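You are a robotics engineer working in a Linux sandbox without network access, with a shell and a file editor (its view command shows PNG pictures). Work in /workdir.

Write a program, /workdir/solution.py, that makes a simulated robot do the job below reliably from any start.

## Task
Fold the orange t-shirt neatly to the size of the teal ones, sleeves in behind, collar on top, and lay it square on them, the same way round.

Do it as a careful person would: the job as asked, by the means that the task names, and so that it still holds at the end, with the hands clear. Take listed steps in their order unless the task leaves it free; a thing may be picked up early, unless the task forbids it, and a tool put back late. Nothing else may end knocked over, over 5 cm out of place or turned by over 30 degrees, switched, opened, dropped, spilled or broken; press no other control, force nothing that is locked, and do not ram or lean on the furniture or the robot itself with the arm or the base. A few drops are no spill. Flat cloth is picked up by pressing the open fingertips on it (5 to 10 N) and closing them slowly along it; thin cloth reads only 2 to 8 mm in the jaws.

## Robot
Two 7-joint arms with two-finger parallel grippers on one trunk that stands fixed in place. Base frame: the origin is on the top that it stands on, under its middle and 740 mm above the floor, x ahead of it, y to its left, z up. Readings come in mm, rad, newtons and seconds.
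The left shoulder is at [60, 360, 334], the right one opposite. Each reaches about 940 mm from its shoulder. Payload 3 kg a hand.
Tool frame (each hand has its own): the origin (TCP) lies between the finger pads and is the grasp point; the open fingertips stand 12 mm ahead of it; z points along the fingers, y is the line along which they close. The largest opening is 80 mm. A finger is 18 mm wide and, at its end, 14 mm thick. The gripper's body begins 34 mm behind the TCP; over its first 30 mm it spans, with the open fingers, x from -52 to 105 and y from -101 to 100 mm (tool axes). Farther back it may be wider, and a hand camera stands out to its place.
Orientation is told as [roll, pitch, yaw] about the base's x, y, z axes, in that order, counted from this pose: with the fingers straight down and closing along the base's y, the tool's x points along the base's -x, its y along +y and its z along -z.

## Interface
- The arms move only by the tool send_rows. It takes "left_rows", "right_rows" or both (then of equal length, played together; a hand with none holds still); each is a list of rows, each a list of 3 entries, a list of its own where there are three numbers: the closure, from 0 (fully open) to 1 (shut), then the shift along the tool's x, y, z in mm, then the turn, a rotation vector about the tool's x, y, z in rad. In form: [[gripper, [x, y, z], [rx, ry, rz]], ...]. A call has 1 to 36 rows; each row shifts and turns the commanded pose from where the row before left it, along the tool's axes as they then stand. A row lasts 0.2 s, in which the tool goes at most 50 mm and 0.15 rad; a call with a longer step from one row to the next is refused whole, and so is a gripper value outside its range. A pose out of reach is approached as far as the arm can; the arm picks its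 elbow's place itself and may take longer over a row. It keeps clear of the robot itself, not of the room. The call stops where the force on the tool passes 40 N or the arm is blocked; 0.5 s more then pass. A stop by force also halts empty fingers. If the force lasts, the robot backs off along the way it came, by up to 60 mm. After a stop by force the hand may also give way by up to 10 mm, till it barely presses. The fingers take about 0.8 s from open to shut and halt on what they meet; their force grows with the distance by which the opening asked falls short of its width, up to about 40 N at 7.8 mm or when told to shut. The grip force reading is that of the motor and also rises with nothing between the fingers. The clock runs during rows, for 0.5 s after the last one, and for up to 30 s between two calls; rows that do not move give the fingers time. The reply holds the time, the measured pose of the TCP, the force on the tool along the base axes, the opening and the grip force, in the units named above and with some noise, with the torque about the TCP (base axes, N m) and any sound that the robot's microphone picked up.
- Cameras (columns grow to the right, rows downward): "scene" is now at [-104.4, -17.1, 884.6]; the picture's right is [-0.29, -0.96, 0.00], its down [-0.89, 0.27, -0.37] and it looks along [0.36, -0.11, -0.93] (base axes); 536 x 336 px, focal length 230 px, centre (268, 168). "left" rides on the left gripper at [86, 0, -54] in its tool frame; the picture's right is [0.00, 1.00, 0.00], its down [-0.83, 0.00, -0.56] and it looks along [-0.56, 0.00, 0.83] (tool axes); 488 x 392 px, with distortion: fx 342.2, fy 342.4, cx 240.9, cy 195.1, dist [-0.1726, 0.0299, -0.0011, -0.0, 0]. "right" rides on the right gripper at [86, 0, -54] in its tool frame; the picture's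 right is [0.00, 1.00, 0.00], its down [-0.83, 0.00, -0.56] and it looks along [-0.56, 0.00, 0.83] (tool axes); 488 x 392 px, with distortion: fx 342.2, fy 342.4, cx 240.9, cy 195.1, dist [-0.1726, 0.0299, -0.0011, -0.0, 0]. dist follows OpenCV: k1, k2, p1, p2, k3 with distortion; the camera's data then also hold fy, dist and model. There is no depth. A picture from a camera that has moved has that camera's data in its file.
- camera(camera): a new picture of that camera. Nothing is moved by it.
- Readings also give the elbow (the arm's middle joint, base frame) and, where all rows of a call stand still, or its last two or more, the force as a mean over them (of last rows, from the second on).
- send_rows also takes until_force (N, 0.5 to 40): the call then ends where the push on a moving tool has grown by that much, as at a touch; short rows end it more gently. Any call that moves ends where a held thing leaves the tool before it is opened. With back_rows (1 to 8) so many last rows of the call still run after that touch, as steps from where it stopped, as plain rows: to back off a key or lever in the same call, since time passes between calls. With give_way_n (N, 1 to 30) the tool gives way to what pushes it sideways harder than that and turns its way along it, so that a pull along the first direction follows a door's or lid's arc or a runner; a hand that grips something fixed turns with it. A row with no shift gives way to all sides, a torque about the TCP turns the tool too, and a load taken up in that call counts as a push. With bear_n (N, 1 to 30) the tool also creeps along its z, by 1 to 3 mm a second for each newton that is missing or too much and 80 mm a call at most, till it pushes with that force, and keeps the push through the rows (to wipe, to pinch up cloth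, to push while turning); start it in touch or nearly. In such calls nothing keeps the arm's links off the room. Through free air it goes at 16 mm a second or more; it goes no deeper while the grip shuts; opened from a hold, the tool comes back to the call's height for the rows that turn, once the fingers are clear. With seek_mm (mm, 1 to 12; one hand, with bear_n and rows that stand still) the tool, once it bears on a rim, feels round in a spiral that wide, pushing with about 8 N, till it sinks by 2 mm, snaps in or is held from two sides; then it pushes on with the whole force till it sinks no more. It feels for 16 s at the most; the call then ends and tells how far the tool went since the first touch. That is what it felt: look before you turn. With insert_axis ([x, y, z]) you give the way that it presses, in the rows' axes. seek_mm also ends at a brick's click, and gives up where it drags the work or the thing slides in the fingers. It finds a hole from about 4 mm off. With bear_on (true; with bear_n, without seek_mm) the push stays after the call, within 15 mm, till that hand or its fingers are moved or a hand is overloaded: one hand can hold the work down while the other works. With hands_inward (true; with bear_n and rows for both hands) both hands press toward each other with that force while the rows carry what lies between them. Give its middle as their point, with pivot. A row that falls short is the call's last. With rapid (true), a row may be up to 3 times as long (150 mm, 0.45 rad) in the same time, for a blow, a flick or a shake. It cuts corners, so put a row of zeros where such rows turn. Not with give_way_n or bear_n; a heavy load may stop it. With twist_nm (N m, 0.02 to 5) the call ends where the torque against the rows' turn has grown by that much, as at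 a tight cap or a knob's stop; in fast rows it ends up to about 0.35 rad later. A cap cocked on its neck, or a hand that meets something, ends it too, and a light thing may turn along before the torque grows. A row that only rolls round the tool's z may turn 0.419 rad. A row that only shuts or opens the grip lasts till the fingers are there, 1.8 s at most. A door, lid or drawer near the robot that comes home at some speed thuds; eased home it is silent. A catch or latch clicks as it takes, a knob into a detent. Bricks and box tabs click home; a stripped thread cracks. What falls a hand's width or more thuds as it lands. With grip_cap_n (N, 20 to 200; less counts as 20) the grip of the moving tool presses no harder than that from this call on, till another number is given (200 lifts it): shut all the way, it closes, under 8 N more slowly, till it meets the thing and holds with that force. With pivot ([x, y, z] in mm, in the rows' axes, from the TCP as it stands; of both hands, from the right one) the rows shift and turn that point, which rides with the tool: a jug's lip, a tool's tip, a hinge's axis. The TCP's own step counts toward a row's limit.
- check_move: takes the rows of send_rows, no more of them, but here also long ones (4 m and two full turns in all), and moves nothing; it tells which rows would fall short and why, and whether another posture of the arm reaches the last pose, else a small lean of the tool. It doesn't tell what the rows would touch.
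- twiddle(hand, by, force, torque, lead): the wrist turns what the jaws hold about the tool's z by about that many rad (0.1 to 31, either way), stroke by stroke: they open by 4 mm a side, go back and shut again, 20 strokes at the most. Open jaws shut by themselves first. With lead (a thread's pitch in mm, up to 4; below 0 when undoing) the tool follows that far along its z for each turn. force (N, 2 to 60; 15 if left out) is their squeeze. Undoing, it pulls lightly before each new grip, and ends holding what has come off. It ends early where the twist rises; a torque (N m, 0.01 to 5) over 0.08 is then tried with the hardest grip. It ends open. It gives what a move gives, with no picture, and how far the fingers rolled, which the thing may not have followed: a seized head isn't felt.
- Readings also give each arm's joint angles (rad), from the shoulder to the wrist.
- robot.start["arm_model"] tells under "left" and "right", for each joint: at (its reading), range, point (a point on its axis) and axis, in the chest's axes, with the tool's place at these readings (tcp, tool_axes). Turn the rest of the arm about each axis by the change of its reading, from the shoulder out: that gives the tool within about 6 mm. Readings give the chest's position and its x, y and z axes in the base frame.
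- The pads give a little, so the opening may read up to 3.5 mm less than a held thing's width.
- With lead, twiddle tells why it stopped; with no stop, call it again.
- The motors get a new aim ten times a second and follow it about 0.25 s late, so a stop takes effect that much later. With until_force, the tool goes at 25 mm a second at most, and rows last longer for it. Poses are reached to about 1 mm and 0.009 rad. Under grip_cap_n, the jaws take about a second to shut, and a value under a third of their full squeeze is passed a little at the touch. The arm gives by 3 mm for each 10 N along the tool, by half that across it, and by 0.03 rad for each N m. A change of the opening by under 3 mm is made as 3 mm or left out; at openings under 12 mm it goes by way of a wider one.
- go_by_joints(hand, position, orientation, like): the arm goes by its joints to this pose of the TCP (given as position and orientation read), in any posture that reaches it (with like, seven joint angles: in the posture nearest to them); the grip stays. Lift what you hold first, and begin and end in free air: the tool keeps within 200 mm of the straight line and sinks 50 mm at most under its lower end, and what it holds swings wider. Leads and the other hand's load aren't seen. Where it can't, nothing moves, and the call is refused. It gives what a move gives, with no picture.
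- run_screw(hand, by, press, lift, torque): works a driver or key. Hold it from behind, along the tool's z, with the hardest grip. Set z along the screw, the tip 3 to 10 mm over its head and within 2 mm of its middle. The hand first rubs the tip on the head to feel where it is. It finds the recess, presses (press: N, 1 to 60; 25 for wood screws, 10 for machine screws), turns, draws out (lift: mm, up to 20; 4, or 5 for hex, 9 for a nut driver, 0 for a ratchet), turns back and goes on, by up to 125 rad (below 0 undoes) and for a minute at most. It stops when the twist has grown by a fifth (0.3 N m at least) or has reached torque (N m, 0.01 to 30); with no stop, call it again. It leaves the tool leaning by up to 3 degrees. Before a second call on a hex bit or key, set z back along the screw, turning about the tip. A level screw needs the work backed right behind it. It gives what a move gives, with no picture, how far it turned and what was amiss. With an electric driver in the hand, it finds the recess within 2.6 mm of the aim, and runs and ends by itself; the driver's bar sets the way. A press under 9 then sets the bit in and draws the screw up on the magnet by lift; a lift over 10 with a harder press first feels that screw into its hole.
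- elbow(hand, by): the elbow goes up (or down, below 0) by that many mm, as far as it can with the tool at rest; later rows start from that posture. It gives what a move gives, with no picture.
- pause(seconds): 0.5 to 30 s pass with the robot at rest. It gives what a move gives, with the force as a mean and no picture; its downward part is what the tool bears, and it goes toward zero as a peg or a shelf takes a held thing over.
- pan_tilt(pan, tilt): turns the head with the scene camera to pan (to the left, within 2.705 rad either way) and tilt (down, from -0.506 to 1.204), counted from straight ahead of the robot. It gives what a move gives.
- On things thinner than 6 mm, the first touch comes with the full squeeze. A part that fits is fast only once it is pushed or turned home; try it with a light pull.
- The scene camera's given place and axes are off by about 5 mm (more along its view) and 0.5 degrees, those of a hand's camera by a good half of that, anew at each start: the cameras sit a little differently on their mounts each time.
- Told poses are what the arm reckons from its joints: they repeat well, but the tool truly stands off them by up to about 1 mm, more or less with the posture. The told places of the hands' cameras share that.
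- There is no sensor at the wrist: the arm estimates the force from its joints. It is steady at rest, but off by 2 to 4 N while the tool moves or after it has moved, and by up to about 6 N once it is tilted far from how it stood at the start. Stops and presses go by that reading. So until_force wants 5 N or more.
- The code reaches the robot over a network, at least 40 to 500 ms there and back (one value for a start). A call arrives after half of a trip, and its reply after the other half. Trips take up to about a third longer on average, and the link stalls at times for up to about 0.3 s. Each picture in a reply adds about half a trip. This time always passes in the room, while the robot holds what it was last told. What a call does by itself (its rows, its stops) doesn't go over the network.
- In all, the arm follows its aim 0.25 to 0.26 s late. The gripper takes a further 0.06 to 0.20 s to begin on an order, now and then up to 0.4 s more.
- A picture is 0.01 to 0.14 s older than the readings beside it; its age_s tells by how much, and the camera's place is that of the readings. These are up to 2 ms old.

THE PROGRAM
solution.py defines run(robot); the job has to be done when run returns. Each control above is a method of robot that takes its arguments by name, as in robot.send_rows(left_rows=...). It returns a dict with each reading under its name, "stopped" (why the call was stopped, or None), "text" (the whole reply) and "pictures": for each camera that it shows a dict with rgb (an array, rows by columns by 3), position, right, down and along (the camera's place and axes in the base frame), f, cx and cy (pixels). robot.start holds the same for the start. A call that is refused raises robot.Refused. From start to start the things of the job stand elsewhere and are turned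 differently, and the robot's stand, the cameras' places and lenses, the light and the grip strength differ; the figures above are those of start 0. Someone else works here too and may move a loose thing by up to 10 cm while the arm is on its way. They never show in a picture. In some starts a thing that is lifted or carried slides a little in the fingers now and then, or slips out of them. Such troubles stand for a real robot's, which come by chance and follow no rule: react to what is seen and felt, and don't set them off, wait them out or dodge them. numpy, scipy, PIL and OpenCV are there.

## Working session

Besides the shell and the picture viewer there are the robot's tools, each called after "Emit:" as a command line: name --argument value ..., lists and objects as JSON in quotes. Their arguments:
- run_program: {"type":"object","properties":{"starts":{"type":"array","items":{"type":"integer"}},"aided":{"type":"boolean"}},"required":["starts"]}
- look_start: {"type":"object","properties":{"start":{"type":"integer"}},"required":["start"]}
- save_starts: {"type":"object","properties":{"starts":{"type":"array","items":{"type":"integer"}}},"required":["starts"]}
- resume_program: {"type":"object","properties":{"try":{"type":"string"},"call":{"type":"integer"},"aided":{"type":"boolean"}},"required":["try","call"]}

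Start 0 reads:
time: 0.0
left_position: [670.9, 159.0, 268.2]
left_orientation: [-0.002, -0.002, 0.001]
left_ft_force: [0.0, 0.0, 0.0]
left_wrist_torque: [0.0, 0.0, 0.0]
left_finger_gap: 79.9
left_gripper_force: 0.1
left_joint angles: [0.248, 0.342, 0.079, 1.775, -0.03, 1.025, 0.339]
left_elbow: [236.0, 308.8, 603.7]
right_position: [600.9, -298.3, 353.3]
right_orientation: [0.0, 0.0, 0.0]
right_ft_force: [0.0, 0.0, 0.0]
right_wrist_torque: [0.0, 0.0, 0.0]
right_finger_gap: 79.9
right_gripper_force: 0.1
right_joint angles: [0.07, -0.026, 0.044, 2.044, 0.0, 1.122, 0.113]
right_elbow: [134.1, -351.1, 652.0]
chest position: [0.1, -0.1, 333.9]
chest axes: [[1.0, 0.0, 0.0], [0.0, 1.0, 0.0], [0.0, 0.0, 1.0]]
head pan, tilt: [-0.298, 1.189]
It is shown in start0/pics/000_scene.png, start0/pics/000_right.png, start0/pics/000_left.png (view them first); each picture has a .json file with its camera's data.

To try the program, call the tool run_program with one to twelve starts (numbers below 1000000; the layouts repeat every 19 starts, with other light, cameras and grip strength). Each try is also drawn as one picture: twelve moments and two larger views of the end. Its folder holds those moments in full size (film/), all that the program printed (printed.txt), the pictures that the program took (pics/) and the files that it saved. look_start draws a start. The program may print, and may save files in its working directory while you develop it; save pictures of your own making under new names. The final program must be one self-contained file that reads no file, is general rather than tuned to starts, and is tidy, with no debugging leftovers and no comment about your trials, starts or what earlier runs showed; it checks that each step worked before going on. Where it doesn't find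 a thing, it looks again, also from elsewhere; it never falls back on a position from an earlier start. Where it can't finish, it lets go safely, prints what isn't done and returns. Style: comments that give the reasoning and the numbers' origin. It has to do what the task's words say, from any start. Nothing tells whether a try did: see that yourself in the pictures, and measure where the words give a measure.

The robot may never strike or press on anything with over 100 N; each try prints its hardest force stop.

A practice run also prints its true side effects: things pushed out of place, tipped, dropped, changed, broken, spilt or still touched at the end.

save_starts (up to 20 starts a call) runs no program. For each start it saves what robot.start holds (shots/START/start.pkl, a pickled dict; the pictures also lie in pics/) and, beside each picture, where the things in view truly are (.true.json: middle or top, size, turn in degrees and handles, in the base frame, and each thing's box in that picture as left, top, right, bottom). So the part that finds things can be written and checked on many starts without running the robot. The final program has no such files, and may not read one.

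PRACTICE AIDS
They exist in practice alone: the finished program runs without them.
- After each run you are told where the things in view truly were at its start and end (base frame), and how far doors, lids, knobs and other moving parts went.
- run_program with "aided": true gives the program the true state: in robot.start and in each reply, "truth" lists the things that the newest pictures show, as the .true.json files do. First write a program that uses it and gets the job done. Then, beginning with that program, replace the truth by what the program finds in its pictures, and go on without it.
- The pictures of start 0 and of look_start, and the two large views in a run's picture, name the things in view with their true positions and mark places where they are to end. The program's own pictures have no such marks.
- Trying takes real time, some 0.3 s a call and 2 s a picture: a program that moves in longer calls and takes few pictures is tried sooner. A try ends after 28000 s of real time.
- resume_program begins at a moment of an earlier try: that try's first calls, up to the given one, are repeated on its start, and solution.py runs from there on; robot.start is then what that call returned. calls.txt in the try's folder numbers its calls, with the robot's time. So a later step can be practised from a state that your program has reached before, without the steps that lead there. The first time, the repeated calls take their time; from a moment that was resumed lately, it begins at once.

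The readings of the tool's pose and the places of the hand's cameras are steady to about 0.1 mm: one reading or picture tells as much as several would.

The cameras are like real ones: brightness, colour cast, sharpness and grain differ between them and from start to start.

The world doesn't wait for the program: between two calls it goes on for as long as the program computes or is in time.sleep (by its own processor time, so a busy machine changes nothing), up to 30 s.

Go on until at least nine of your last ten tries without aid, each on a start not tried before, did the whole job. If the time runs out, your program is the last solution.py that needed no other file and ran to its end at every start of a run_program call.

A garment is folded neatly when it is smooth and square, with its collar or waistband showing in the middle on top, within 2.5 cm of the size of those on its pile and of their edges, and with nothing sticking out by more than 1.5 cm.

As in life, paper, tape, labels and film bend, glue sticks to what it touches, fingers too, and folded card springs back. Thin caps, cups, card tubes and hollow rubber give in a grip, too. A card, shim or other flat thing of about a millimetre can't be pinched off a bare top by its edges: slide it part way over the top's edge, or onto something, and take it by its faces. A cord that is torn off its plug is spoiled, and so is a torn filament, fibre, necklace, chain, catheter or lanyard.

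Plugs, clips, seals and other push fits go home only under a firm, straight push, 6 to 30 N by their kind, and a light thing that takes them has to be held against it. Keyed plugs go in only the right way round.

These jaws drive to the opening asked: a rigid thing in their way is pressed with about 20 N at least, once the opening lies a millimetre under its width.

```bash
cd /workdir; ls -laR . | head -50; cat start0/pics/*.json; nproc; free -g; python3 -c "import cv2, scipy, numpy; print(cv2.__version__, scipy.__version__, numpy.__version__)"
```

```text
.:
total 16
drwxr-xr-x  4 agent agent 4096 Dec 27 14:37 .
drwxr-xr-x 22 root  root  4096 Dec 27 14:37 ..
drwxr-xr-x  2 agent agent 4096 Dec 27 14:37 pics
drwxr-xr-x  3 agent agent 4096 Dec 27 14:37 start0

./pics:
total 8
drwxr-xr-x 2 agent agent 4096 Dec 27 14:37 .
drwxr-xr-x 4 agent agent 4096 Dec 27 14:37 ..

./start0:
total 12
drwxr-xr-x 3 agent agent 4096 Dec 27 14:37 .
drwxr-xr-x 4 agent agent 4096 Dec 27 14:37 ..
drwxr-xr-x 2 agent agent 4096 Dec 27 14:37 pics

./start0/pics:
total 708
drwxr-xr-x 2 agent agent   4096 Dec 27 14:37 .
drwxr-xr-x 3 agent agent   4096 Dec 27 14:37 ..
-rw-r--r-- 1 agent agent    270 Jan  1  1970 000_left.json
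-rw-r--r-- 1 agent agent 207271 Jan  1  1970 000_left.png
-rw-r--r-- 1 agent agent    270 Jan  1  1970 000_right.json
-rw-r--r-- 1 agent agent 213517 Jan  1  1970 000_right.png
-rw-r--r-- 1 agent agent    197 Jan  1  1970 000_scene.json
-rw-r--r-- 1 agent agent 278152 Jan  1  1970 000_scene.png
{"position": [584.4, 160.2, 322.1], "right": [-0.0002, 1.0, -0.001], "down": [0.8259, 0.0008, 0.5638], "along": [0.5638, -0.0008, -0.8259], "f": 342.2, "cx": 240.9, "cy": 195.1, "fy": 342.4, "dist": [-0.1726, 0.0299, -0.0011, -0.0, 0], "model": "radial", "age_s": 0.039}{"position": [514.3, -297.1, 407.1], "right": [0.0021, 1.0, -0.0002], "down": [0.8265, -0.0016, 0.563], "along": [0.563, -0.0014, -0.8265], "f": 342.2, "cx": 240.9, "cy": 195.1, "fy": 342.4, "dist": [-0.1726, 0.0299, -0.0011, -0.0, 0], "model": "radial", "age_s": 0.018}{"position": [-104.4, -17.1, 884.6], "right": [-0.2937, -0.9559, 0.0], "down": [-0.8868, 0.2724, -0.3733], "along": [0.3568, -0.1096, -0.9277], "f": 230.1, "cx": 268.0, "cy": 168.0, "age_s": 0.032}2
               total        used        free      shared  buff/cache   available
Mem:               3           0           3           0           0           3
Swap:              0           0           0
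4.12.0 1.16.1 2.3.5
```

View /workdir/start0/pics/000_scene.png

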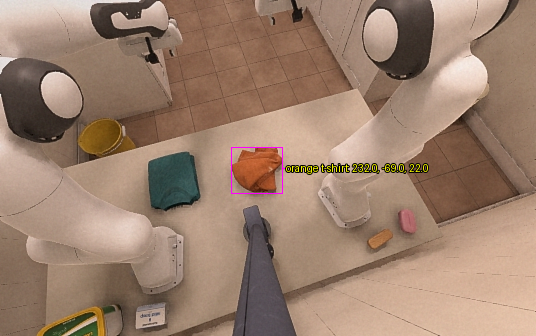

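View /workdir/start0/pics/000_right.png

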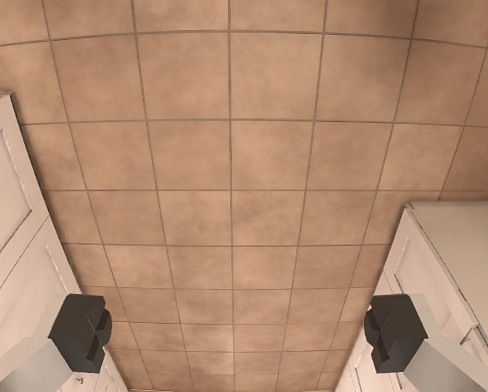

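View /workdir/start0/pics/000_left.png

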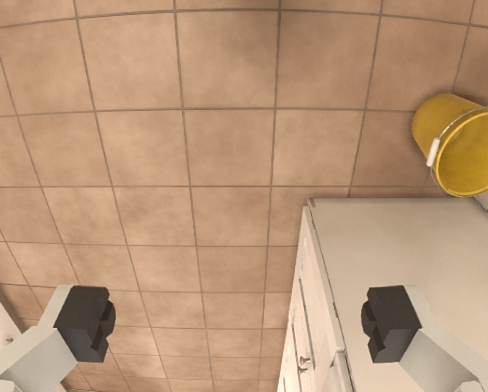

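Emit:
save_starts --starts '[0,1,2,3,4,5,6,7,8,9,10,11,12,13,14,15,16,17,18]'

```text
shots/0: start.pkl, pics/000_scene.true.json, pics/000_right.true.json, pics/000_left.true.json
shots/1: start.pkl, pics/000_scene.true.json, pics/000_right.true.json, pics/000_left.true.json
shots/2: start.pkl, pics/000_scene.true.json, pics/000_right.true.json, pics/000_left.true.json
shots/3: start.pkl, pics/000_scene.true.json, pics/000_right.true.json, pics/000_left.true.json
shots/4: start.pkl, pics/000_scene.true.json, pics/000_right.true.json, pics/000_left.true.json
shots/5: start.pkl, pics/000_scene.true.json, pics/000_right.true.json, pics/000_left.true.json
shots/6: start.pkl, pics/000_scene.true.json, pics/000_right.true.json, pics/000_left.true.json
shots/7: start.pkl, pics/000_scene.true.json, pics/000_right.true.json, pics/000_left.true.json
shots/8: start.pkl, pics/000_scene.true.json, pics/000_right.true.json, pics/000_left.true.json
shots/9: start.pkl, pics/000_scene.true.json, pics/000_right.true.json, pics/000_left.true.json
shots/10: start.pkl, pics/000_scene.true.json, pics/000_right.true.json, pics/000_left.true.json
shots/11: start.pkl, pics/000_scene.true.json, pics/000_right.true.json, pics/000_left.true.json
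shots/12: start.pkl, pics/000_scene.true.json, pics/000_right.true.json, pics/000_left.true.json
shots/13: start.pkl, pics/000_scene.true.json, pics/000_right.true.json, pics/000_left.true.json
shots/14: start.pkl, pics/000_scene.true.json, pics/000_right.true.json, pics/000_left.true.json
shots/15: start.pkl, pics/000_scene.true.json, pics/000_right.true.json, pics/000_left.true.json
shots/16: start.pkl, pics/000_scene.true.json, pics/000_right.true.json, pics/000_left.true.json
shots/17: start.pkl, pics/000_scene.true.json, pics/000_right.true.json, pics/000_left.true.json
shots/18: start.pkl, pics/000_scene.true.json, pics/000_right.true.json, pics/000_left.true.json
```

Emit:
look_start --start 1

```text
time: 0.0
left_position: [428.5, 319.3, 335.5]
left_orientation: [0.0, 0.0, 0.0]
left_ft_force: [0.0, 0.0, 0.0]
left_wrist_torque: [0.0, 0.0, 0.0]
left_finger_gap: 79.9
left_gripper_force: 0.1
left_joint angles: [0.089, -0.553, 0.019, 2.604, 0.012, 1.093, 0.099]
left_elbow: [-36.0, 367.0, 646.1]
right_position: [555.4, -69.6, 299.2]
right_orientation: [0.0, 0.0, 0.0]
right_ft_force: [0.0, 0.0, 0.0]
right_wrist_torque: [0.0, 0.0, 0.0]
right_finger_gap: 79.9
right_gripper_force: 0.1
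right_joint angles: [0.459, 0.11, 0.073, 2.018, -0.009, 1.014, 0.538]
right_elbow: [161.9, -303.0, 639.0]
chest position: [0.2, -0.1, 334.1]
chest axes: [[1.0, -0.0002, 0.0], [0.0002, 1.0, 0.0], [0.0, 0.0, 1.0]]
head pan, tilt: [-0.433, 1.086]
pictures: runs/002_start1/pics/000_scene.png, runs/002_start1/pics/000_right.png, runs/002_start1/pics/000_left.png
```

```bash
cd /workdir; ls shots/0 shots/0/pics; for i in $(seq 0 18); do echo $i; cat shots/$i/pics/000_scene.true.json; echo; done; python3 -c "
import pickle
d=pickle.load(open('shots/0/start.pkl','rb'))
for k,v in d.items():
    if k=='pictures':
        for c,p in v.items(): print(c,{a:(b if a!='rgb' else b.shape) for a,b in p.items()})
    else: print(k,v)
"
python3 -c "
import cv2,numpy as np
ims=[cv2.imread(f'shots/{i}/pics/000_scene.png') for i in range(19)]
print([i.shape for i in ims])
ims=[cv2.resize(i,(536,336)) for i in ims]
ims.append(ims[0]*0)
for k,(a,b) in enumerate([(0,9),(9,18)]):
  cv2.imwrite(f'/tmp/m{k}.png',np.vstack([np.hstack(ims[j:j+3]) for j in range(a,b,3)]))
"
```

```text
shots/0:
pics
start.pkl

shots/0/pics:
000_left.json
000_left.png
000_left.true.json
000_right.json
000_right.png
000_right.true.json
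000_scene.json
000_scene.png
000_scene.true.json
0
{"time_s": 0.0, "things": [{"name": "orange t-shirt", "centre": [232.0, -69.0, 22.0], "corners": [[339.0, -37.0, 15.0], [215.0, 25.0, 17.0], [131.0, -115.0, 11.0], [303.0, -177.0, 5.0]], "top_z": 65.0, "own_corners": [[279.0, -39.0, 3.0], [229.0, -75.0, 2.0], [191.0, -12.0, 1.0], [291.0, -177.0, 2.0]], "lies_open": 0.22, "neck": [191.0, -110.0, 2.0], "box": [231, 147, 282, 193]}]}
1
{"time_s": 0.0, "things": [{"name": "orange t-shirt", "centre": [226.0, 44.0, 22.0], "corners": [[336.0, 23.0, 15.0], [255.0, 135.0, 16.0], [115.0, 51.0, 11.0], [238.0, -84.0, 5.0]], "top_z": 65.0, "own_corners": [[281.0, 49.0, 3.0], [220.0, 40.0, 2.0], [216.0, 114.0, 1.0], [228.0, -79.0, 2.0]], "lies_open": 0.22, "neck": [171.0, 27.0, 2.0], "box": [182, 188, 244, 248]}, {"name": "folded teal t-shirt", "centre": [289.0, 472.0, 31.0], "size": [189.0, 229.0, 21.0], "yaw": 93.0, "tilt": 0, "foot_top_z": [21.0, 42.0], "box": [43, 213, 110, 280]}, {"name": "folded teal t-shirt", "centre": [278.0, 466.0, 10.0], "size": [189.0, 229.0, 21.0], "yaw": 91.0, "tilt": 0, "foot_top_z": [-2.0, 22.0], "box": [98, 215, 115, 271]}]}
2
{"time_s": 0.0, "things": [{"name": "orange t-shirt", "centre": [295.0, 92.0, 22.0], "corners": [[406.0, 111.0, 15.0], [290.0, 187.0, 16.0], [189.0, 60.0, 11.0], [352.0, -23.0, 5.0]], "top_z": 65.0, "own_corners": [[345.0, 116.0, 3.0], [291.0, 86.0, 2.0], [262.0, 154.0, 1.0], [341.0, -22.0, 2.0]], "lies_open": 0.22, "neck": [250.0, 57.0, 2.0], "box": [243, 144, 296, 194]}, {"name": "folded teal t-shirt", "centre": [292.0, 431.0, 31.0], "size": [189.0, 229.0, 21.0], "yaw": 91.0, "tilt": 0, "foot_top_z": [21.0, 42.0], "box": [160, 129, 211, 177]}, {"name": "folded teal t-shirt", "centre": [282.0, 426.0, 10.0], "size": [189.0, 229.0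, 21.0], "yaw": 89.0, "tilt": 0, "foot_top_z": [-2.0, 22.0], "box": [194, 137, 214, 181]}]}
3
{"time_s": 0.0, "things": [{"name": "orange t-shirt", "centre": [256.0, -8.0, 22.0], "corners": [[362.0, 27.0, 15.0], [237.0, 85.0, 17.0], [156.0, -56.0, 11.0], [329.0, -114.0, 5.0]], "top_z": 65.0, "own_corners": [[302.0, 23.0, 3.0], [253.0, -15.0, 2.0], [213.0, 48.0, 1.0], [318.0, -114.0, 2.0]], "lies_open": 0.22, "neck": [216.0, -50.0, 2.0], "box": [201, 143, 257, 193]}, {"name": "folded teal t-shirt", "centre": [282.0, 493.0, 31.0], "size": [189.0, 229.0, 21.0], "yaw": 60.0, "tilt": 0, "foot_top_z": [21.0, 42.0], "box": [52, 177, 122, 232]}, {"name": "folded teal t-shirt", "centre": [273.0, 490.0, 10.0], "size": [189.0, 229.0, 21.0], "yaw": 57.0, "tilt": 0, "foot_top_z": [-2.0, 22.0], "box": [110, 186, 127, 218]}]}
4
{"time_s": 0.0, "things": [{"name": "orange t-shirt", "centre": [150.0, 89.0, 22.0], "corners": [[38.0, 93.0, 15.0], [135.0, -5.0, 16.0], [260.0, 99.0, 11.0], [118.0, 213.0, 5.0]], "top_z": 65.0, "own_corners": [[96.0, 76.0, 3.0], [155.0, 94.0, 2.0], [170.0, 22.0, 1.0], [129.0, 210.0, 2.0]], "lies_open": 0.22, "neck": [201.0, 114.0, 2.0], "box": [225, 168, 274, 217]}, {"name": "nail brush", "centre": [560.0, 510.0, 17.0], "size": [95.0, 36.0, 34.0], "yaw": -78.0, "tilt": 0, "foot_top_z": [0.0, 34.0], "box": [171, 108, 190, 118]}, {"name": "bar of soap", "centre": [535.0, 640.0, 15.0], "size": [87.0, 57.0, 30.0], "yaw": -20.0, "tilt": 0, "foot_top_z": [0.0, 30.0]}]}
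5
{"time_s": 0.0, "things": [{"name": "orange t-shirt", "centre": [210.0, 5.0, 22.0], "corners": [[322.0, 12.0, 15.0], [216.0, 100.0, 16.0], [101.0, -16.0, 11.0], [254.0, -116.0, 5.0]], "top_z": 65.0, "own_corners": [[263.0, 24.0, 3.0], [206.0, 0.0, 2.0], [184.0, 70.0, 1.0], [243.0, -113.0, 2.0]], "lies_open": 0.22, "neck": [161.0, -25.0, 2.0], "box": [232, 144, 291, 201]}]}
6
{"time_s": 0.0, "things": [{"name": "orange t-shirt", "centre": [199.0, 16.0, 22.0], "corners": [[298.0, 68.0, 15.0], [165.0, 105.0, 16.0], [108.0, -48.0, 11.0], [289.0, -76.0, 5.0]], "top_z": 65.0, "own_corners": [[239.0, 54.0, 3.0], [197.0, 9.0, 2.0], [148.0, 64.0, 1.0], [278.0, -79.0, 2.0]], "lies_open": 0.22, "neck": [167.0, -32.0, 2.0], "box": [235, 150, 285, 195]}, {"name": "folded teal t-shirt", "centre": [290.0, 408.0, 31.0], "size": [189.0, 229.0, 21.0], "yaw": 101.0, "tilt": 0, "foot_top_z": [21.0, 42.0], "box": [146, 132, 192, 178]}, {"name": "folded teal t-shirt", "centre": [279.0, 396.0, 10.0], "size": [189.0, 229.0, 21.0], "yaw": 98.0, "tilt": 0, "foot_top_z": [-2.0, 22.0], "box": [174, 136, 194, 181]}]}
7
{"time_s": 0.0, "things": [{"name": "orange t-shirt", "centre": [132.0, 84.0, 22.0], "corners": [[244.0, 85.0, 15.0], [142.0, 179.0, 16.0], [22.0, 69.0, 11.0], [170.0, -39.0, 5.0]], "top_z": 65.0, "own_corners": [[185.0, 100.0, 3.0], [127.0, 79.0, 2.0], [108.0, 150.0, 1.0], [159.0, -36.0, 2.0]], "lies_open": 0.22, "neck": [81.0, 56.0, 2.0], "box": [253, 207, 310, 263]}, {"name": "folded teal t-shirt", "centre": [135.0, 570.0, 31.0], "size": [189.0, 229.0, 21.0], "yaw": 62.0, "tilt": 0, "foot_top_z": [21.0, 42.0], "box": [161, 162, 188, 216]}]}
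8
{"time_s": 0.0, "things": [{"name": "orange t-shirt", "centre": [316.0, 21.0, 22.0], "corners": [[427.0, 35.0, 15.0], [315.0, 117.0, 16.0], [208.0, -6.0, 11.0], [367.0, -97.0, 5.0]], "top_z": 65.0, "own_corners": [[367.0, 43.0, 3.0], [311.0, 16.0, 2.0], [285.0, 84.0, 1.0], [356.0, -95.0, 2.0]], "lies_open": 0.22, "neck": [269.0, -12.0, 2.0], "box": [228, 150, 289, 208]}, {"name": "folded teal t-shirt", "centre": [276.0, 472.0, 31.0], "size": [189.0, 229.0, 21.0], "yaw": 82.0, "tilt": 0, "foot_top_z": [21.0, 42.0], "box": [89, 160, 152, 203]}, {"name": "folded teal t-shirt", "centre": [267.0, 476.0, 10.0], "size": [189.0, 229.0, 21.0], "yaw": 79.0, "tilt": 0, "foot_top_z": [-2.0, 22.0], "box": [141, 169, 157, 206]}]}
9
{"time_s": 0.0, "things": [{"name": "orange t-shirt", "centre": [269.0, 4.0, 22.0], "corners": [[378.0, -24.0, 15.0], [304.0, 93.0, 17.0], [159.0, 18.0, 11.0], [274.0, -125.0, 5.0]], "top_z": 65.0, "own_corners": [[325.0, 5.0, 3.0], [263.0, 0.0, 2.0], [264.0, 74.0, 1.0], [264.0, -119.0, 2.0]], "lies_open": 0.21, "neck": [213.0, -10.0, 2.0], "box": [245, 147, 300, 198]}, {"name": "folded teal t-shirt", "centre": [312.0, 253.0, 31.0], "size": [189.0, 229.0, 21.0], "yaw": 89.0, "tilt": 0, "foot_top_z": [21.0, 42.0], "box": [180, 135, 229, 185]}, {"name": "folded teal t-shirt", "centre": [302.0, 251.0, 10.0], "size": [189.0, 229.0, 21.0], "yaw": 86.0, "tilt": 0, "foot_top_z": [-2.0, 22.0], "box": [183, 141, 232, 189]}]}
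10
{"time_s": 0.0, "things": [{"name": "orange t-shirt", "centre": [193.0, 124.0, 22.0], "corners": [[287.0, 184.0, 15.0], [151.0, 209.0, 17.0], [109.0, 52.0, 11.0], [291.0, 40.0, 5.0]], "top_z": 65.0, "own_corners": [[230.0, 165.0, 3.0], [192.0, 117.0, 2.0], [138.0, 167.0, 1.0], [280.0, 37.0, 1.0]], "lies_open": 0.21, "neck": [166.0, 73.0, 2.0], "box": [238, 166, 293, 218]}, {"name": "folded teal t-shirt", "centre": [274.0, 495.0, 31.0], "size": [189.0, 229.0, 21.0], "yaw": 87.0, "tilt": 0, "foot_top_z": [21.0, 42.0], "box": [158, 124, 209, 155]}, {"name": "folded teal t-shirt", "centre": [264.0, 495.0, 10.0], "size": [189.0, 229.0, 21.0], "yaw": 84.0, "tilt": 0, "foot_top_z": [-2.0, 22.0], "box": [200, 137, 212, 158]}]}
11
{"time_s": 0.0, "things": [{"name": "orange t-shirt", "centre": [271.0, 30.0, 22.0], "corners": [[381.0, 50.0, 15.0], [266.0, 125.0, 17.0], [165.0, -3.0, 11.0], [329.0, -85.0, 5.0]], "top_z": 65.0, "own_corners": [[321.0, 54.0, 3.0], [267.0, 24.0, 2.0], [237.0, 91.0, 1.0], [317.0, -84.0, 2.0]], "lies_open": 0.22, "neck": [226.0, -6.0, 2.0], "box": [297, 192, 351, 241]}, {"name": "folded teal t-shirt", "centre": [306.0, 483.0, 31.0], "size": [189.0, 229.0, 21.0], "yaw": 102.0, "tilt": 0, "foot_top_z": [21.0, 42.0], "box": [218, 137, 261, 180]}, {"name": "folded teal t-shirt", "centre": [296.0, 471.0, 10.0], "size": [189.0, 229.0, 21.0], "yaw": 100.0, "tilt": 0, "foot_top_z": [-2.0, 22.0], "box": [245, 149, 262, 182]}]}
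12
{"time_s": 0.0, "things": [{"name": "orange t-shirt", "centre": [198.0, -156.0, 22.0], "corners": [[305.0, -124.0, 15.0], [181.0, -62.0, 17.0], [97.0, -202.0, 11.0], [269.0, -264.0, 5.0]], "top_z": 65.0, "own_corners": [[245.0, -126.0, 3.0], [195.0, -162.0, 2.0], [157.0, -99.0, 1.0], [257.0, -264.0, 2.0]], "lies_open": 0.22, "neck": [157.0, -197.0, 2.0], "box": [194, 151, 252, 207]}]}
13
{"time_s": 0.0, "things": [{"name": "orange t-shirt", "centre": [288.0, 42.0, 22.0], "corners": [[384.0, 99.0, 15.0], [250.0, 129.0, 16.0], [200.0, -26.0, 11.0], [382.0, -46.0, 5.0]], "top_z": 65.0, "own_corners": [[326.0, 82.0, 3.0], [286.0, 35.0, 2.0], [234.0, 87.0, 1.0], [371.0, -49.0, 2.0]], "lies_open": 0.22, "neck": [258.0, -8.0, 2.0], "box": [277, 142, 322, 185]}, {"name": "folded teal t-shirt", "centre": [300.0, 484.0, 31.0], "size": [189.0, 229.0, 21.0], "yaw": 68.0, "tilt": 0, "foot_top_z": [21.0, 42.0], "box": [196, 107, 240, 143]}, {"name": "folded teal t-shirt", "centre": [290.0, 480.0, 10.0], "size": [189.0, 229.0, 21.0], "yaw": 66.0, "tilt": 0, "foot_top_z": [-2.0, 22.0], "box": [221, 127, 241, 145]}]}
14
{"time_s": 0.0, "things": [{"name": "orange t-shirt", "centre": [107.0, 114.0, 22.0], "corners": [[214.0, 145.0, 15.0], [91.0, 208.0, 16.0], [6.0, 69.0, 11.0], [177.0, 6.0, 5.0]], "top_z": 65.0, "own_corners": [[154.0, 144.0, 3.0], [104.0, 108.0, 2.0], [66.0, 171.0, 1.0], [166.0, 6.0, 2.0]], "lies_open": 0.22, "neck": [66.0, 73.0, 2.0], "box": [278, 174, 346, 237]}, {"name": "folded teal t-shirt", "centre": [71.0, 583.0, 10.0], "size": [189.0, 229.0, 21.0], "yaw": 68.0, "tilt": 0, "foot_top_z": [-2.0, 22.0], "box": [186, 139, 208, 146]}]}
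15
{"time_s": 0.0, "things": [{"name": "orange t-shirt", "centre": [202.0, 158.0, 22.0], "corners": [[313.0, 145.0, 15.0], [225.0, 251.0, 17.0], [91.0, 157.0, 11.0], [224.0, 31.0, 6.0]], "top_z": 65.0, "own_corners": [[257.0, 167.0, 3.0], [197.0, 154.0, 2.0], [187.0, 227.0, 1.0], [213.0, 36.0, 2.0]], "lies_open": 0.22, "neck": [148.0, 137.0, 2.0], "box": [245, 145, 299, 194]}, {"name": "folded teal t-shirt", "centre": [167.0, 544.0, 31.0], "size": [189.0, 229.0, 21.0], "yaw": 82.0, "tilt": 0, "foot_top_z": [21.0, 42.0], "box": [177, 114, 212, 136]}, {"name": "folded teal t-shirt", "centre": [157.0, 548.0, 10.0], "size": [189.0, 229.0, 21.0], "yaw": 80.0, "tilt": 0, "foot_top_z": [-2.0, 22.0]}]}
16
{"time_s": 0.0, "things": [{"name": "orange t-shirt", "centre": [223.0, 33.0, 22.0], "corners": [[317.0, 93.0, 15.0], [182.0, 118.0, 16.0], [139.0, -39.0, 11.0], [321.0, -51.0, 5.0]], "top_z": 65.0, "own_corners": [[260.0, 74.0, 3.0], [222.0, 26.0, 2.0], [168.0, 76.0, 1.0], [310.0, -55.0, 2.0]], "lies_open": 0.22, "neck": [196.0, -18.0, 2.0], "box": [223, 144, 279, 195]}, {"name": "folded teal t-shirt", "centre": [281.0, 409.0, 31.0], "size": [189.0, 229.0, 21.0], "yaw": 108.0, "tilt": 0, "foot_top_z": [21.0, 42.0], "box": [122, 131, 179, 184]}, {"name": "folded teal t-shirt", "centre": [272.0, 398.0, 10.0], "size": [189.0, 229.0, 21.0], "yaw": 105.0, "tilt": 0, "foot_top_z": [-2.0, 22.0], "box": [158, 134, 182, 187]}]}
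17
{"time_s": 0.0, "things": [{"name": "orange t-shirt", "centre": [272.0, 190.0, 22.0], "corners": [[384.0, 194.0, 15.0], [280.0, 285.0, 17.0], [163.0, 172.0, 11.0], [314.0, 68.0, 5.0]], "top_z": 65.0, "own_corners": [[325.0, 208.0, 3.0], [268.0, 185.0, 2.0], [247.0, 256.0, 1.0], [303.0, 71.0, 2.0]], "lies_open": 0.22, "neck": [223.0, 161.0, 2.0], "box": [215, 139, 268, 189]}, {"name": "folded teal t-shirt", "centre": [242.0, 575.0, 31.0], "size": [189.0, 229.0, 21.0], "yaw": 89.0, "tilt": 0, "foot_top_z": [21.0, 42.0], "box": [123, 131, 171, 159]}, {"name": "folded teal t-shirt", "centre": [232.0, 573.0, 10.0], "size": [189.0, 229.0, 21.0], "yaw": 87.0, "tilt": 0, "foot_top_z": [-2.0, 22.0], "box": [162, 139, 174, 160]}]}
18
{"time_s": 0.0, "things": [{"name": "orange t-shirt", "centre": [159.0, 45.0, 22.0], "corners": [[268.0, 73.0, 15.0], [146.0, 139.0, 16.0], [56.0, 3.0, 11.0], [226.0, -65.0, 5.0]], "top_z": 65.0, "own_corners": [[207.0, 73.0, 3.0], [156.0, 39.0, 2.0], [120.0, 103.0, 1.0], [214.0, -65.0, 2.0]], "lies_open": 0.22, "neck": [117.0, 5.0, 2.0], "box": [280, 173, 337, 221]}, {"name": "folded teal t-shirt", "centre": [286.0, 403.0, 31.0], "size": [189.0, 229.0, 21.0], "yaw": 92.0, "tilt": 0, "foot_top_z": [21.0, 42.0], "box": [228, 102, 278, 153]}, {"name": "folded teal t-shirt", "centre": [276.0, 398.0, 10.0], "size": [189.0, 229.0, 21.0], "yaw": 89.0, "tilt": 0, "foot_top_z": [-2.0, 22.0], "box": [243, 122, 278, 157]}]}
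stopped None
text time: 0.0
left_position: [670.9, 159.0, 268.2]
left_orientation: [-0.002, -0.002, 0.001]
left_ft_force: [0.0, 0.0, 0.0]
left_wrist_torque: [0.0, 0.0, 0.0]
left_finger_gap: 79.9
left_gripper_force: 0.1
left_joint angles: [0.248, 0.342, 0.079, 1.775, -0.03, 1.025, 0.339]
left_elbow: [236.0, 308.8, 603.7]
right_position: [600.9, -298.3, 353.3]
right_orientation: [0.0, 0.0, 0.0]
right_ft_force: [0.0, 0.0, 0.0]
right_wrist_torque: [0.0, 0.0, 0.0]
right_finger_gap: 79.9
right_gripper_force: 0.1
right_joint angles: [0.07, -0.026, 0.044, 2.044, 0.0, 1.122, 0.113]
right_elbow: [134.1, -351.1, 652.0]
chest position: [0.1, -0.1, 333.9]
chest axes: [[1.0, 0.0, 0.0], [0.0, 1.0, 0.0], [0.0, 0.0, 1.0]]
head pan, tilt: [-0.298, 1.189]
time 0.0
left_position [670.9, 159.0, 268.2]
left_orientation [-0.002, -0.002, 0.001]
left_ft_force [0.0, 0.0, 0.0]
left_wrist_torque [0.0, 0.0, 0.0]
left_finger_gap 79.9
left_gripper_force 0.1
left_joint angles [0.248, 0.342, 0.079, 1.775, -0.03, 1.025, 0.339]
left_elbow [236.0, 308.8, 603.7]
right_position [600.9, -298.3, 353.3]
right_orientation [0.0, 0.0, 0.0]
right_ft_force [0.0, 0.0, 0.0]
right_wrist_torque [0.0, 0.0, 0.0]
right_finger_gap 79.9
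right_gripper_force 0.1
right_joint angles [0.07, -0.026, 0.044, 2.044, 0.0, 1.122, 0.113]
right_elbow [134.1, -351.1, 652.0]
chest position [0.1, -0.1, 333.9]
chest axes [[1.0, 0.0, 0.0], [0.0, 1.0, 0.0], [0.0, 0.0, 1.0]]
head pan, tilt [-0.298, 1.189]
scene {'position': array([-104.4,  -17.1,  884.6]), 'right': array([-0.2937, -0.9559,  0.    ]), 'down': array([-0.8868,  0.2724, -0.3733]), 'along': array([ 0.3568, -0.1096, -0.9277]), 'f': 230.1, 'cx': 268.0, 'cy': 168.0, 'age_s': 0.032, 'rgb': (336, 536, 3)}
right {'position': array([ 514.3, -297.1,  407.1]), 'right': array([ 2.1e-03,  1.0e+00, -2.0e-04]), 'down': array([ 0.8265, -0.0016,  0.563 ]), 'along': array([ 0.563 , -0.0014, -0.8265]), 'f': 342.2, 'cx': 240.9, 'cy': 195.1, 'fy': 342.4, 'dist': array([-0.1726,  0.0299, -0.0011, -0.    ,  0.    ]), 'model': 'radial', 'age_s': 0.018, 'rgb': (392, 488, 3)}
left {'position': array([584.4, 160.2, 322.1]), 'right': array([-2.e-04,  1.e+00, -1.e-03]), 'down': array([8.259e-01, 8.000e-04, 5.638e-01]), 'along': array([ 5.638e-01, -8.000e-04, -8.259e-01]), 'f': 342.2, 'cx': 240.9, 'cy': 195.1, 'fy': 342.4, 'dist': array([-0.1726,  0.0299, -0.0011, -0.    ,  0.    ]), 'model': 'radial', 'age_s': 0.039, 'rgb': (392, 488, 3)}
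arm_model {'left': {'at': [0.24784, 0.34278, 0.07819, 1.77483, -0.03002, 1.02398, 0.33894], 'range': [[-2.86234, 2.86234], [-1.72788, 1.72788], [-2.86234, 2.86234], [0.10472, 3.03687], [-2.86234, 2.86234], [-0.57596, 3.12414], [-3.64774, 2.07694]], 'point': [[60.0, 360.0, 0.0], [60.0, 360.0, 0.0], [163.0, 334.0, 297.7], [236.5, 308.7, 270.0], [587.4, 188.3, 141.2], [587.4, 188.3, 141.2], [670.6, 159.1, 34.3]], 'axis': [[0.0, 0.0, -1.0], [0.2452, 0.9695, 0.0], [-0.3259, 0.0824, -0.9418], [0.3158, 0.9485, -0.0262], [-0.8066, 0.2829, 0.519], [0.3306, 0.9438, -0.0005], [-0.0009, 0.0009, 1.0]], 'slides': [False, False, False, False, False, False, False], 'tcp': [670.7, 159.0, -65.7], 'tool_axes': [[-1.0, -0.0019, -0.0009], [-0.0019, 1.0, -0.0009], [0.0009, -0.0009, -1.0]]}, 'right': {'at': [0.07051, -0.02548, 0.04311, 2.04396, 0.00087, 1.12294, 0.11345], 'range': [[-2.86234, 2.86234], [-1.72788, 1.72788], [-2.86234, 2.86234], [0.10472, 3.03687], [-2.86234, 2.86234], [-0.57596, 3.12414], [-3.64774, 2.07694]], 'point': [[60.0, -360.0, 0.0], [60.0, -360.0, 0.0], [52.0, -360.6, 315.9], [133.9, -351.2, 318.0], [513.3, -308.0, 226.1], [513.3, -308.0, 226.1], [600.8, -298.1, 119.1]], 'axis': [[0.0, 0.0, 1.0], [-0.0704, 0.9975, 0.0], [-0.0254, -0.0018, 0.9997], [-0.1134, 0.9936, -0.0011], [0.8957, 0.1017, -0.433], [-0.113, 0.9936, -0.0003], [0.0001, -0.0003, -1.0]], 'slides': [False, False, False, False, False, False, False], 'tcp': [600.8, -298.2, 19.1], 'tool_axes': [[-1.0, 0.0003, -0.0001], [0.0003, 1.0, -0.0003], [0.0001, -0.0003, -1.0]]}}
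[(336, 536, 3), (336, 536, 3), (336, 536, 3), (336, 536, 3), (336, 536, 3), (336, 536, 3), (336, 536, 3), (336, 536, 3), (336, 536, 3), (336, 536, 3), (336, 536, 3), (336, 536, 3), (336, 536, 3), (336, 536, 3), (336, 536, 3), (336, 536, 3), (336, 536, 3), (336, 536, 3), (336, 536, 3)]
```

View /tmp/m0.png

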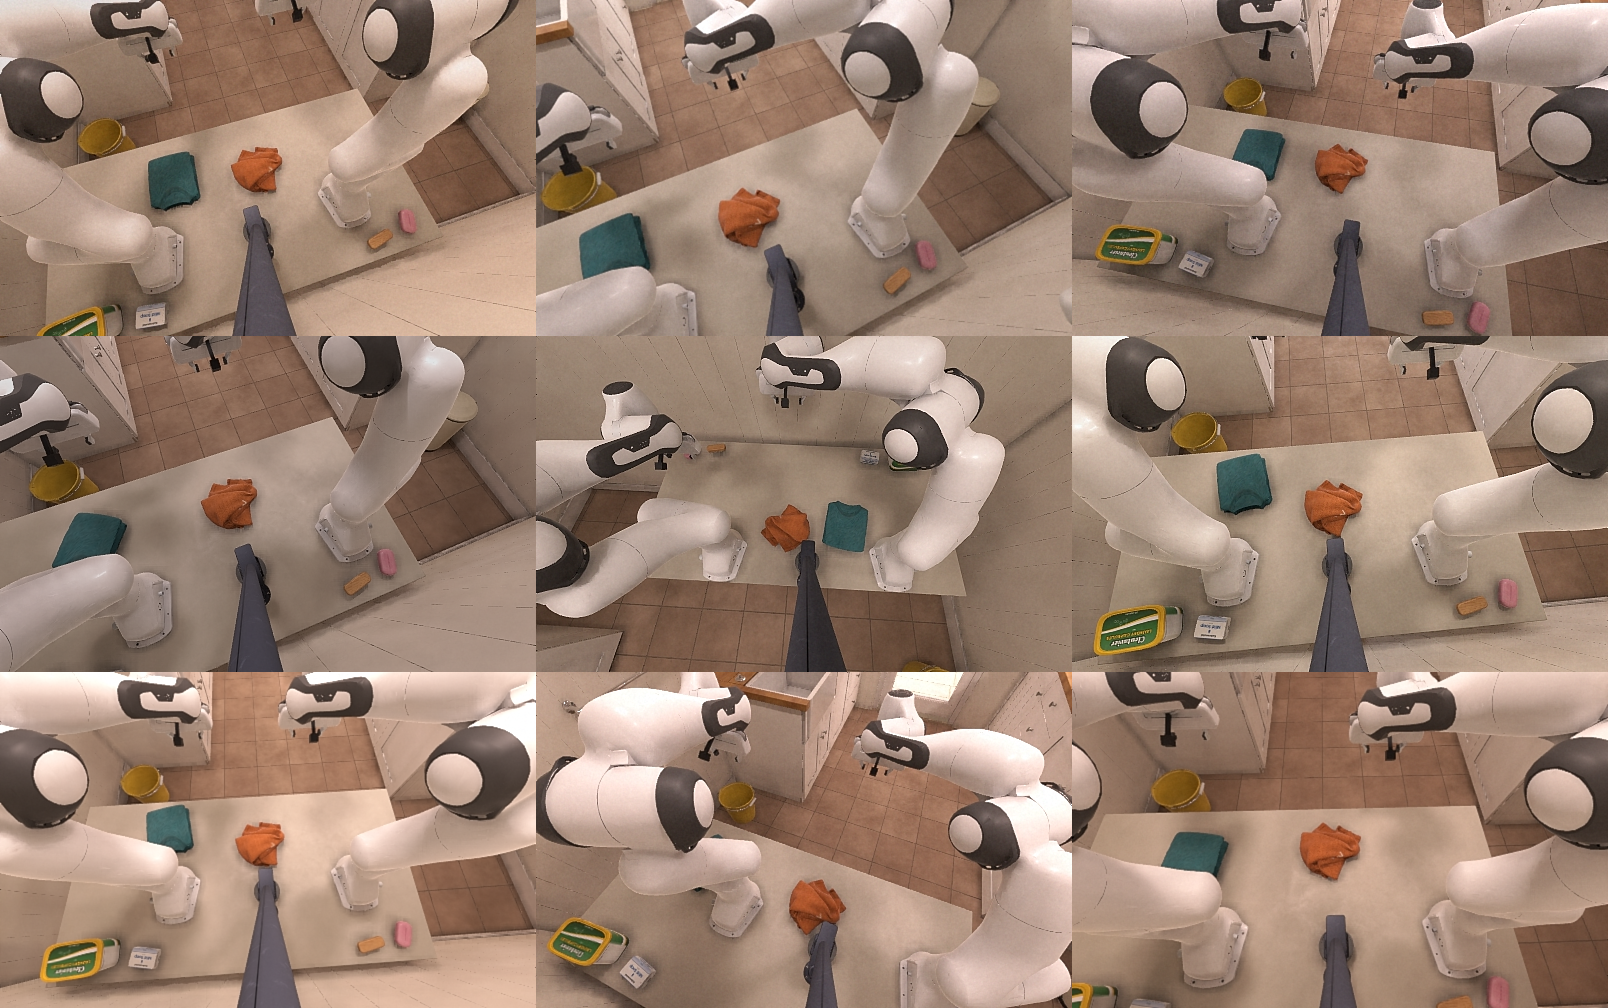

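View /tmp/m1.png

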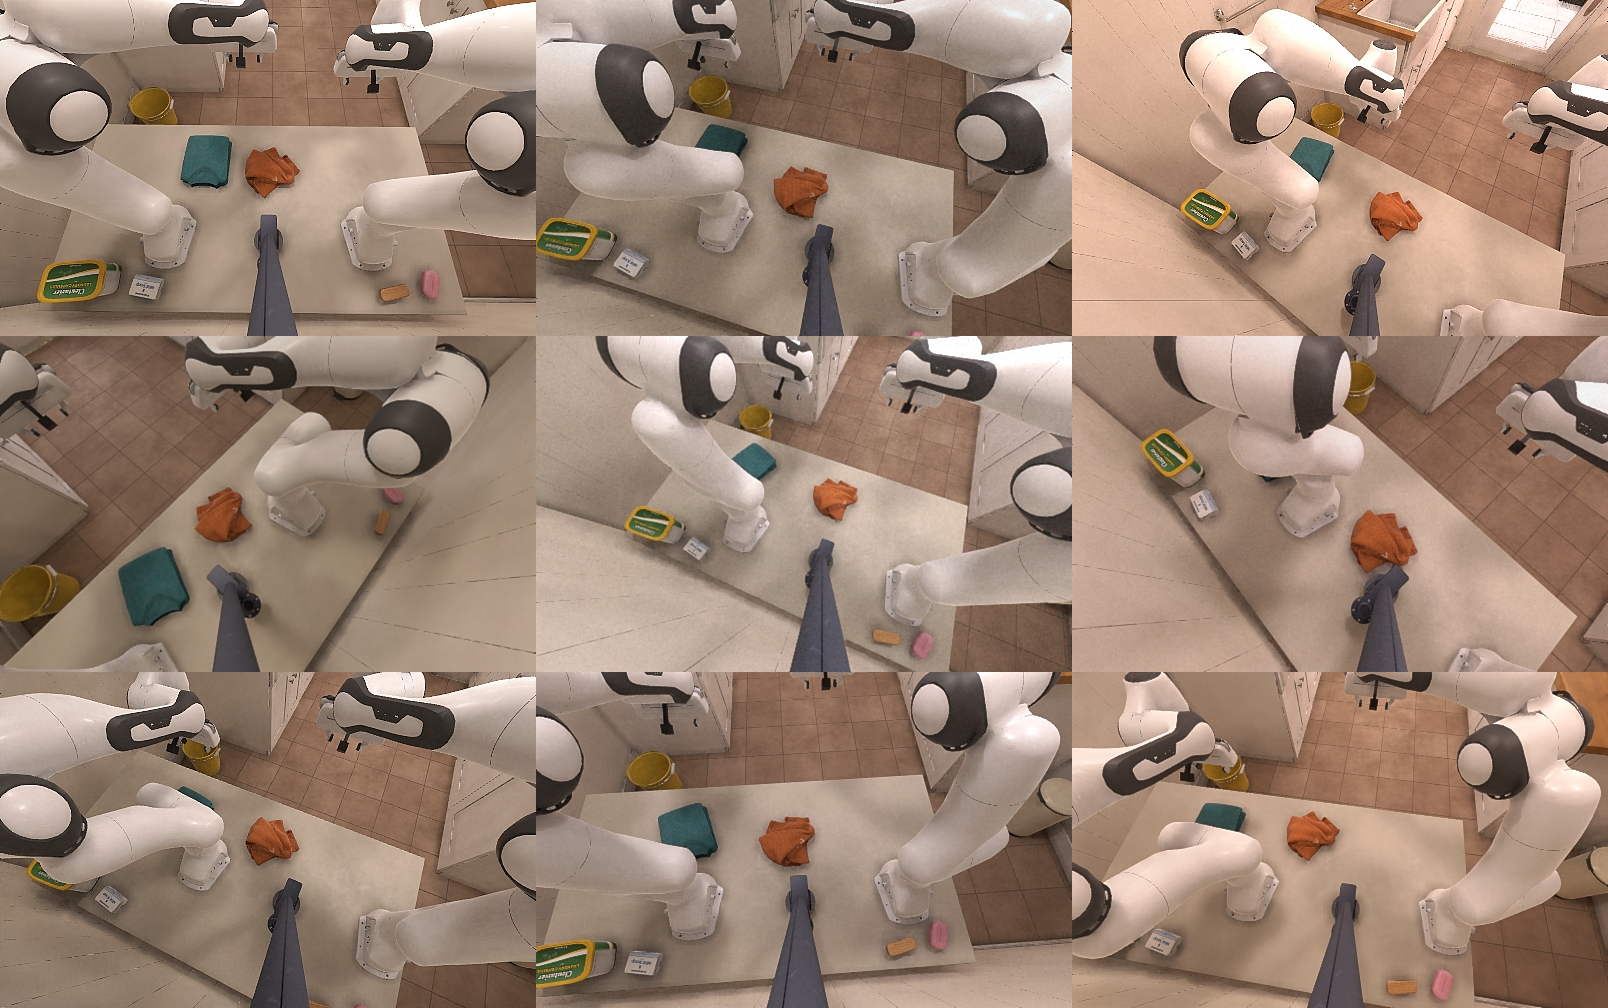

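```bash
mkdir -p /workdir/dev; cd /workdir; cat > dev/u.py <<'E'
import numpy as np, cv2, pickle, json
def project(cam,P):
    P=np.asarray(P,float); d=P-np.array(cam['position'])
    x=d@np.array(cam['right']); y=d@np.array(cam['down']); z=d@np.array(cam['along'])
    zz=np.maximum(z,1e-3); x=x/zz; y=y/zz
    r2=x*x+y*y
    if 'dist' in cam:
        k1,k2,p1,p2,k3=cam['dist']; k=1+k1*r2+k2*r2*r2+k3*r2**3
        x,y=x*k+2*p1*x*y+p2*(r2+2*x*x), y*k+p1*(r2+2*y*y)+2*p2*x*y
    u=cam['cx']+cam['f']*x; v=cam['cy']+cam.get('fy',cam['f'])*y
    bad=(z<1)|(r2>(1.3 if 'dist' in cam else 9))
    return np.stack([np.where(bad,-1e4,u),np.where(bad,-1e4,v)],-1)
def top(cam,x0,x1,y0,y1,res=2.0,z=0):
    xs=np.arange(x1,x0,-res); ys=np.arange(y1,y0,-res)
    X,Y=np.meshgrid(xs,ys,indexing='ij')
    uv=project(cam,np.stack([X,Y,np.full_like(X,z)],-1)).astype(np.float32)
    return cv2.remap(cam['rgb'],uv[...,0],uv[...,1],cv2.INTER_CUBIC)
def grid(im,x0,x1,y0,y1,res,step=100):
    im=im.copy()
    for x in range(int(np.ceil(x0/step))*step,int(x1),step):
        r=int((x1-x)/res); 
        for y in range(int(np.ceil(y0/step))*step,int(y1),step):
            c=int((y1-y)/res); cv2.drawMarker(im,(c,r),(0,0,255) if (x==0 or y==0) else (255,255,255),cv2.MARKER_CROSS,4,1)
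    return im
def loadpic(path):
    cam=json.load(open(path.replace('.png','.json')))
    cam['rgb']=cv2.imread(path)[...,::-1].copy()
    return cam
def save(p,im): cv2.imwrite(p,np.ascontiguousarray(im[...,::-1]))
def tile(ims,n):
    ims=list(ims)
    while len(ims)%n: ims.append(ims[0]*0)
    return np.vstack([np.hstack(ims[j:j+n]) for j in range(0,len(ims),n)])
E
cd dev; python3 -c "
from u import *
ims=[]
for i in range(19):
    d=pickle.load(open(f'../shots/{i}/start.pkl','rb'))
    b=(-500,800,-950,950)
    im=grid(top(d['pictures']['scene'],*b,4),*b,4)
    cv2.putText(im,str(i),(5,20),0,0.7,(0,0,255),2)
    ims.append(im)
    print(i,d['left_position'],d['right_position'],d['head pan, tilt'],d['pictures']['scene']['position'],d['pictures']['scene']['f'])
save('/tmp/m0.png',tile(ims,4))
"
```

```text
0 [670.9, 159.0, 268.2] [600.9, -298.3, 353.3] [-0.298, 1.189] [-104.4  -17.1  884.6] 230.1
1 [428.5, 319.3, 335.5] [555.4, -69.6, 299.2] [-0.433, 1.086] [-100.4  -27.6  890.9] 262.3
2 [514.5, 324.4, 346.8] [524.5, -86.0, 258.7] [0.188, 1.131] [-98.7  11.6 888. ] 237.7
3 [448.5, 334.7, 309.0] [596.2, -99.1, 314.5] [-0.363, 1.201] [-106.5  -20.3  883.8] 246.4
4 [339.2, 505.7, 256.1] [557.3, 102.5, 336.2] [0.059, 1.171] [-100.7    3.5  885.6] 201.5
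5 [680.1, 150.5, 336.4] [518.4, -293.8, 312.7] [-0.098, 1.21] [-103.9   -5.5  883.3] 253.0
6 [538.5, 249.9, 284.3] [503.8, -175.4, 301.8] [-0.07, 1.22] [-104.5   -3.9  882.8] 216.3
7 [422.0, 535.8, 362.4] [652.3, 31.9, 276.1] [0.389, 1.038] [-96.2  26.3 894.1] 227.7
8 [545.4, 403.4, 313.2] [515.8, -152.1, 281.5] [-0.042, 1.093] [-94.8  -2.7 890.5] 277.2
9 [524.2, 82.1, 338.8] [489.4, -303.9, 280.0] [0.003, 1.162] [-9.99e+01  3.00e-01  8.86e+02] 238.1
10 [463.0, 486.7, 308.5] [552.5, 92.6, 349.9] [0.264, 1.143] [-100.6   16.   887.2] 241.2
11 [489.0, 272.8, 264.5] [607.1, -229.5, 323.1] [0.579, 1.021] [-101.3   38.4  895.3] 217.3
12 [637.2, -12.7, 340.4] [342.0, -397.8, 318.0] [-0.873, 1.201] [-123.2  -43.9  883.8] 246.5
13 [560.3, 369.8, 260.1] [573.0, -75.2, 341.4] [0.393, 1.183] [-105.9   22.4  884.8] 201.7
14 [360.7, 559.9, 311.7] [483.9, 33.3, 299.8] [0.841, 1.201] [-121.9   42.7  883.9] 270.5
15 [333.7, 494.7, 279.3] [484.7, 24.3, 339.9] [0.422, 1.197] [-107.6   23.5  884. ] 226.0
16 [551.4, 339.6, 277.6] [653.9, -114.4, 310.4] [-0.077, 1.208] [-103.5   -4.3  883.4] 247.0
17 [335.1, 482.8, 301.5] [643.6, 0.6, 344.0] [0.152, 1.164] [-100.7    9.1  886. ] 232.7
18 [575.7, 244.9, 302.3] [658.4, -222.1, 291.0] [0.604, 1.201] [-112.9   32.4  883.8] 229.6
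```

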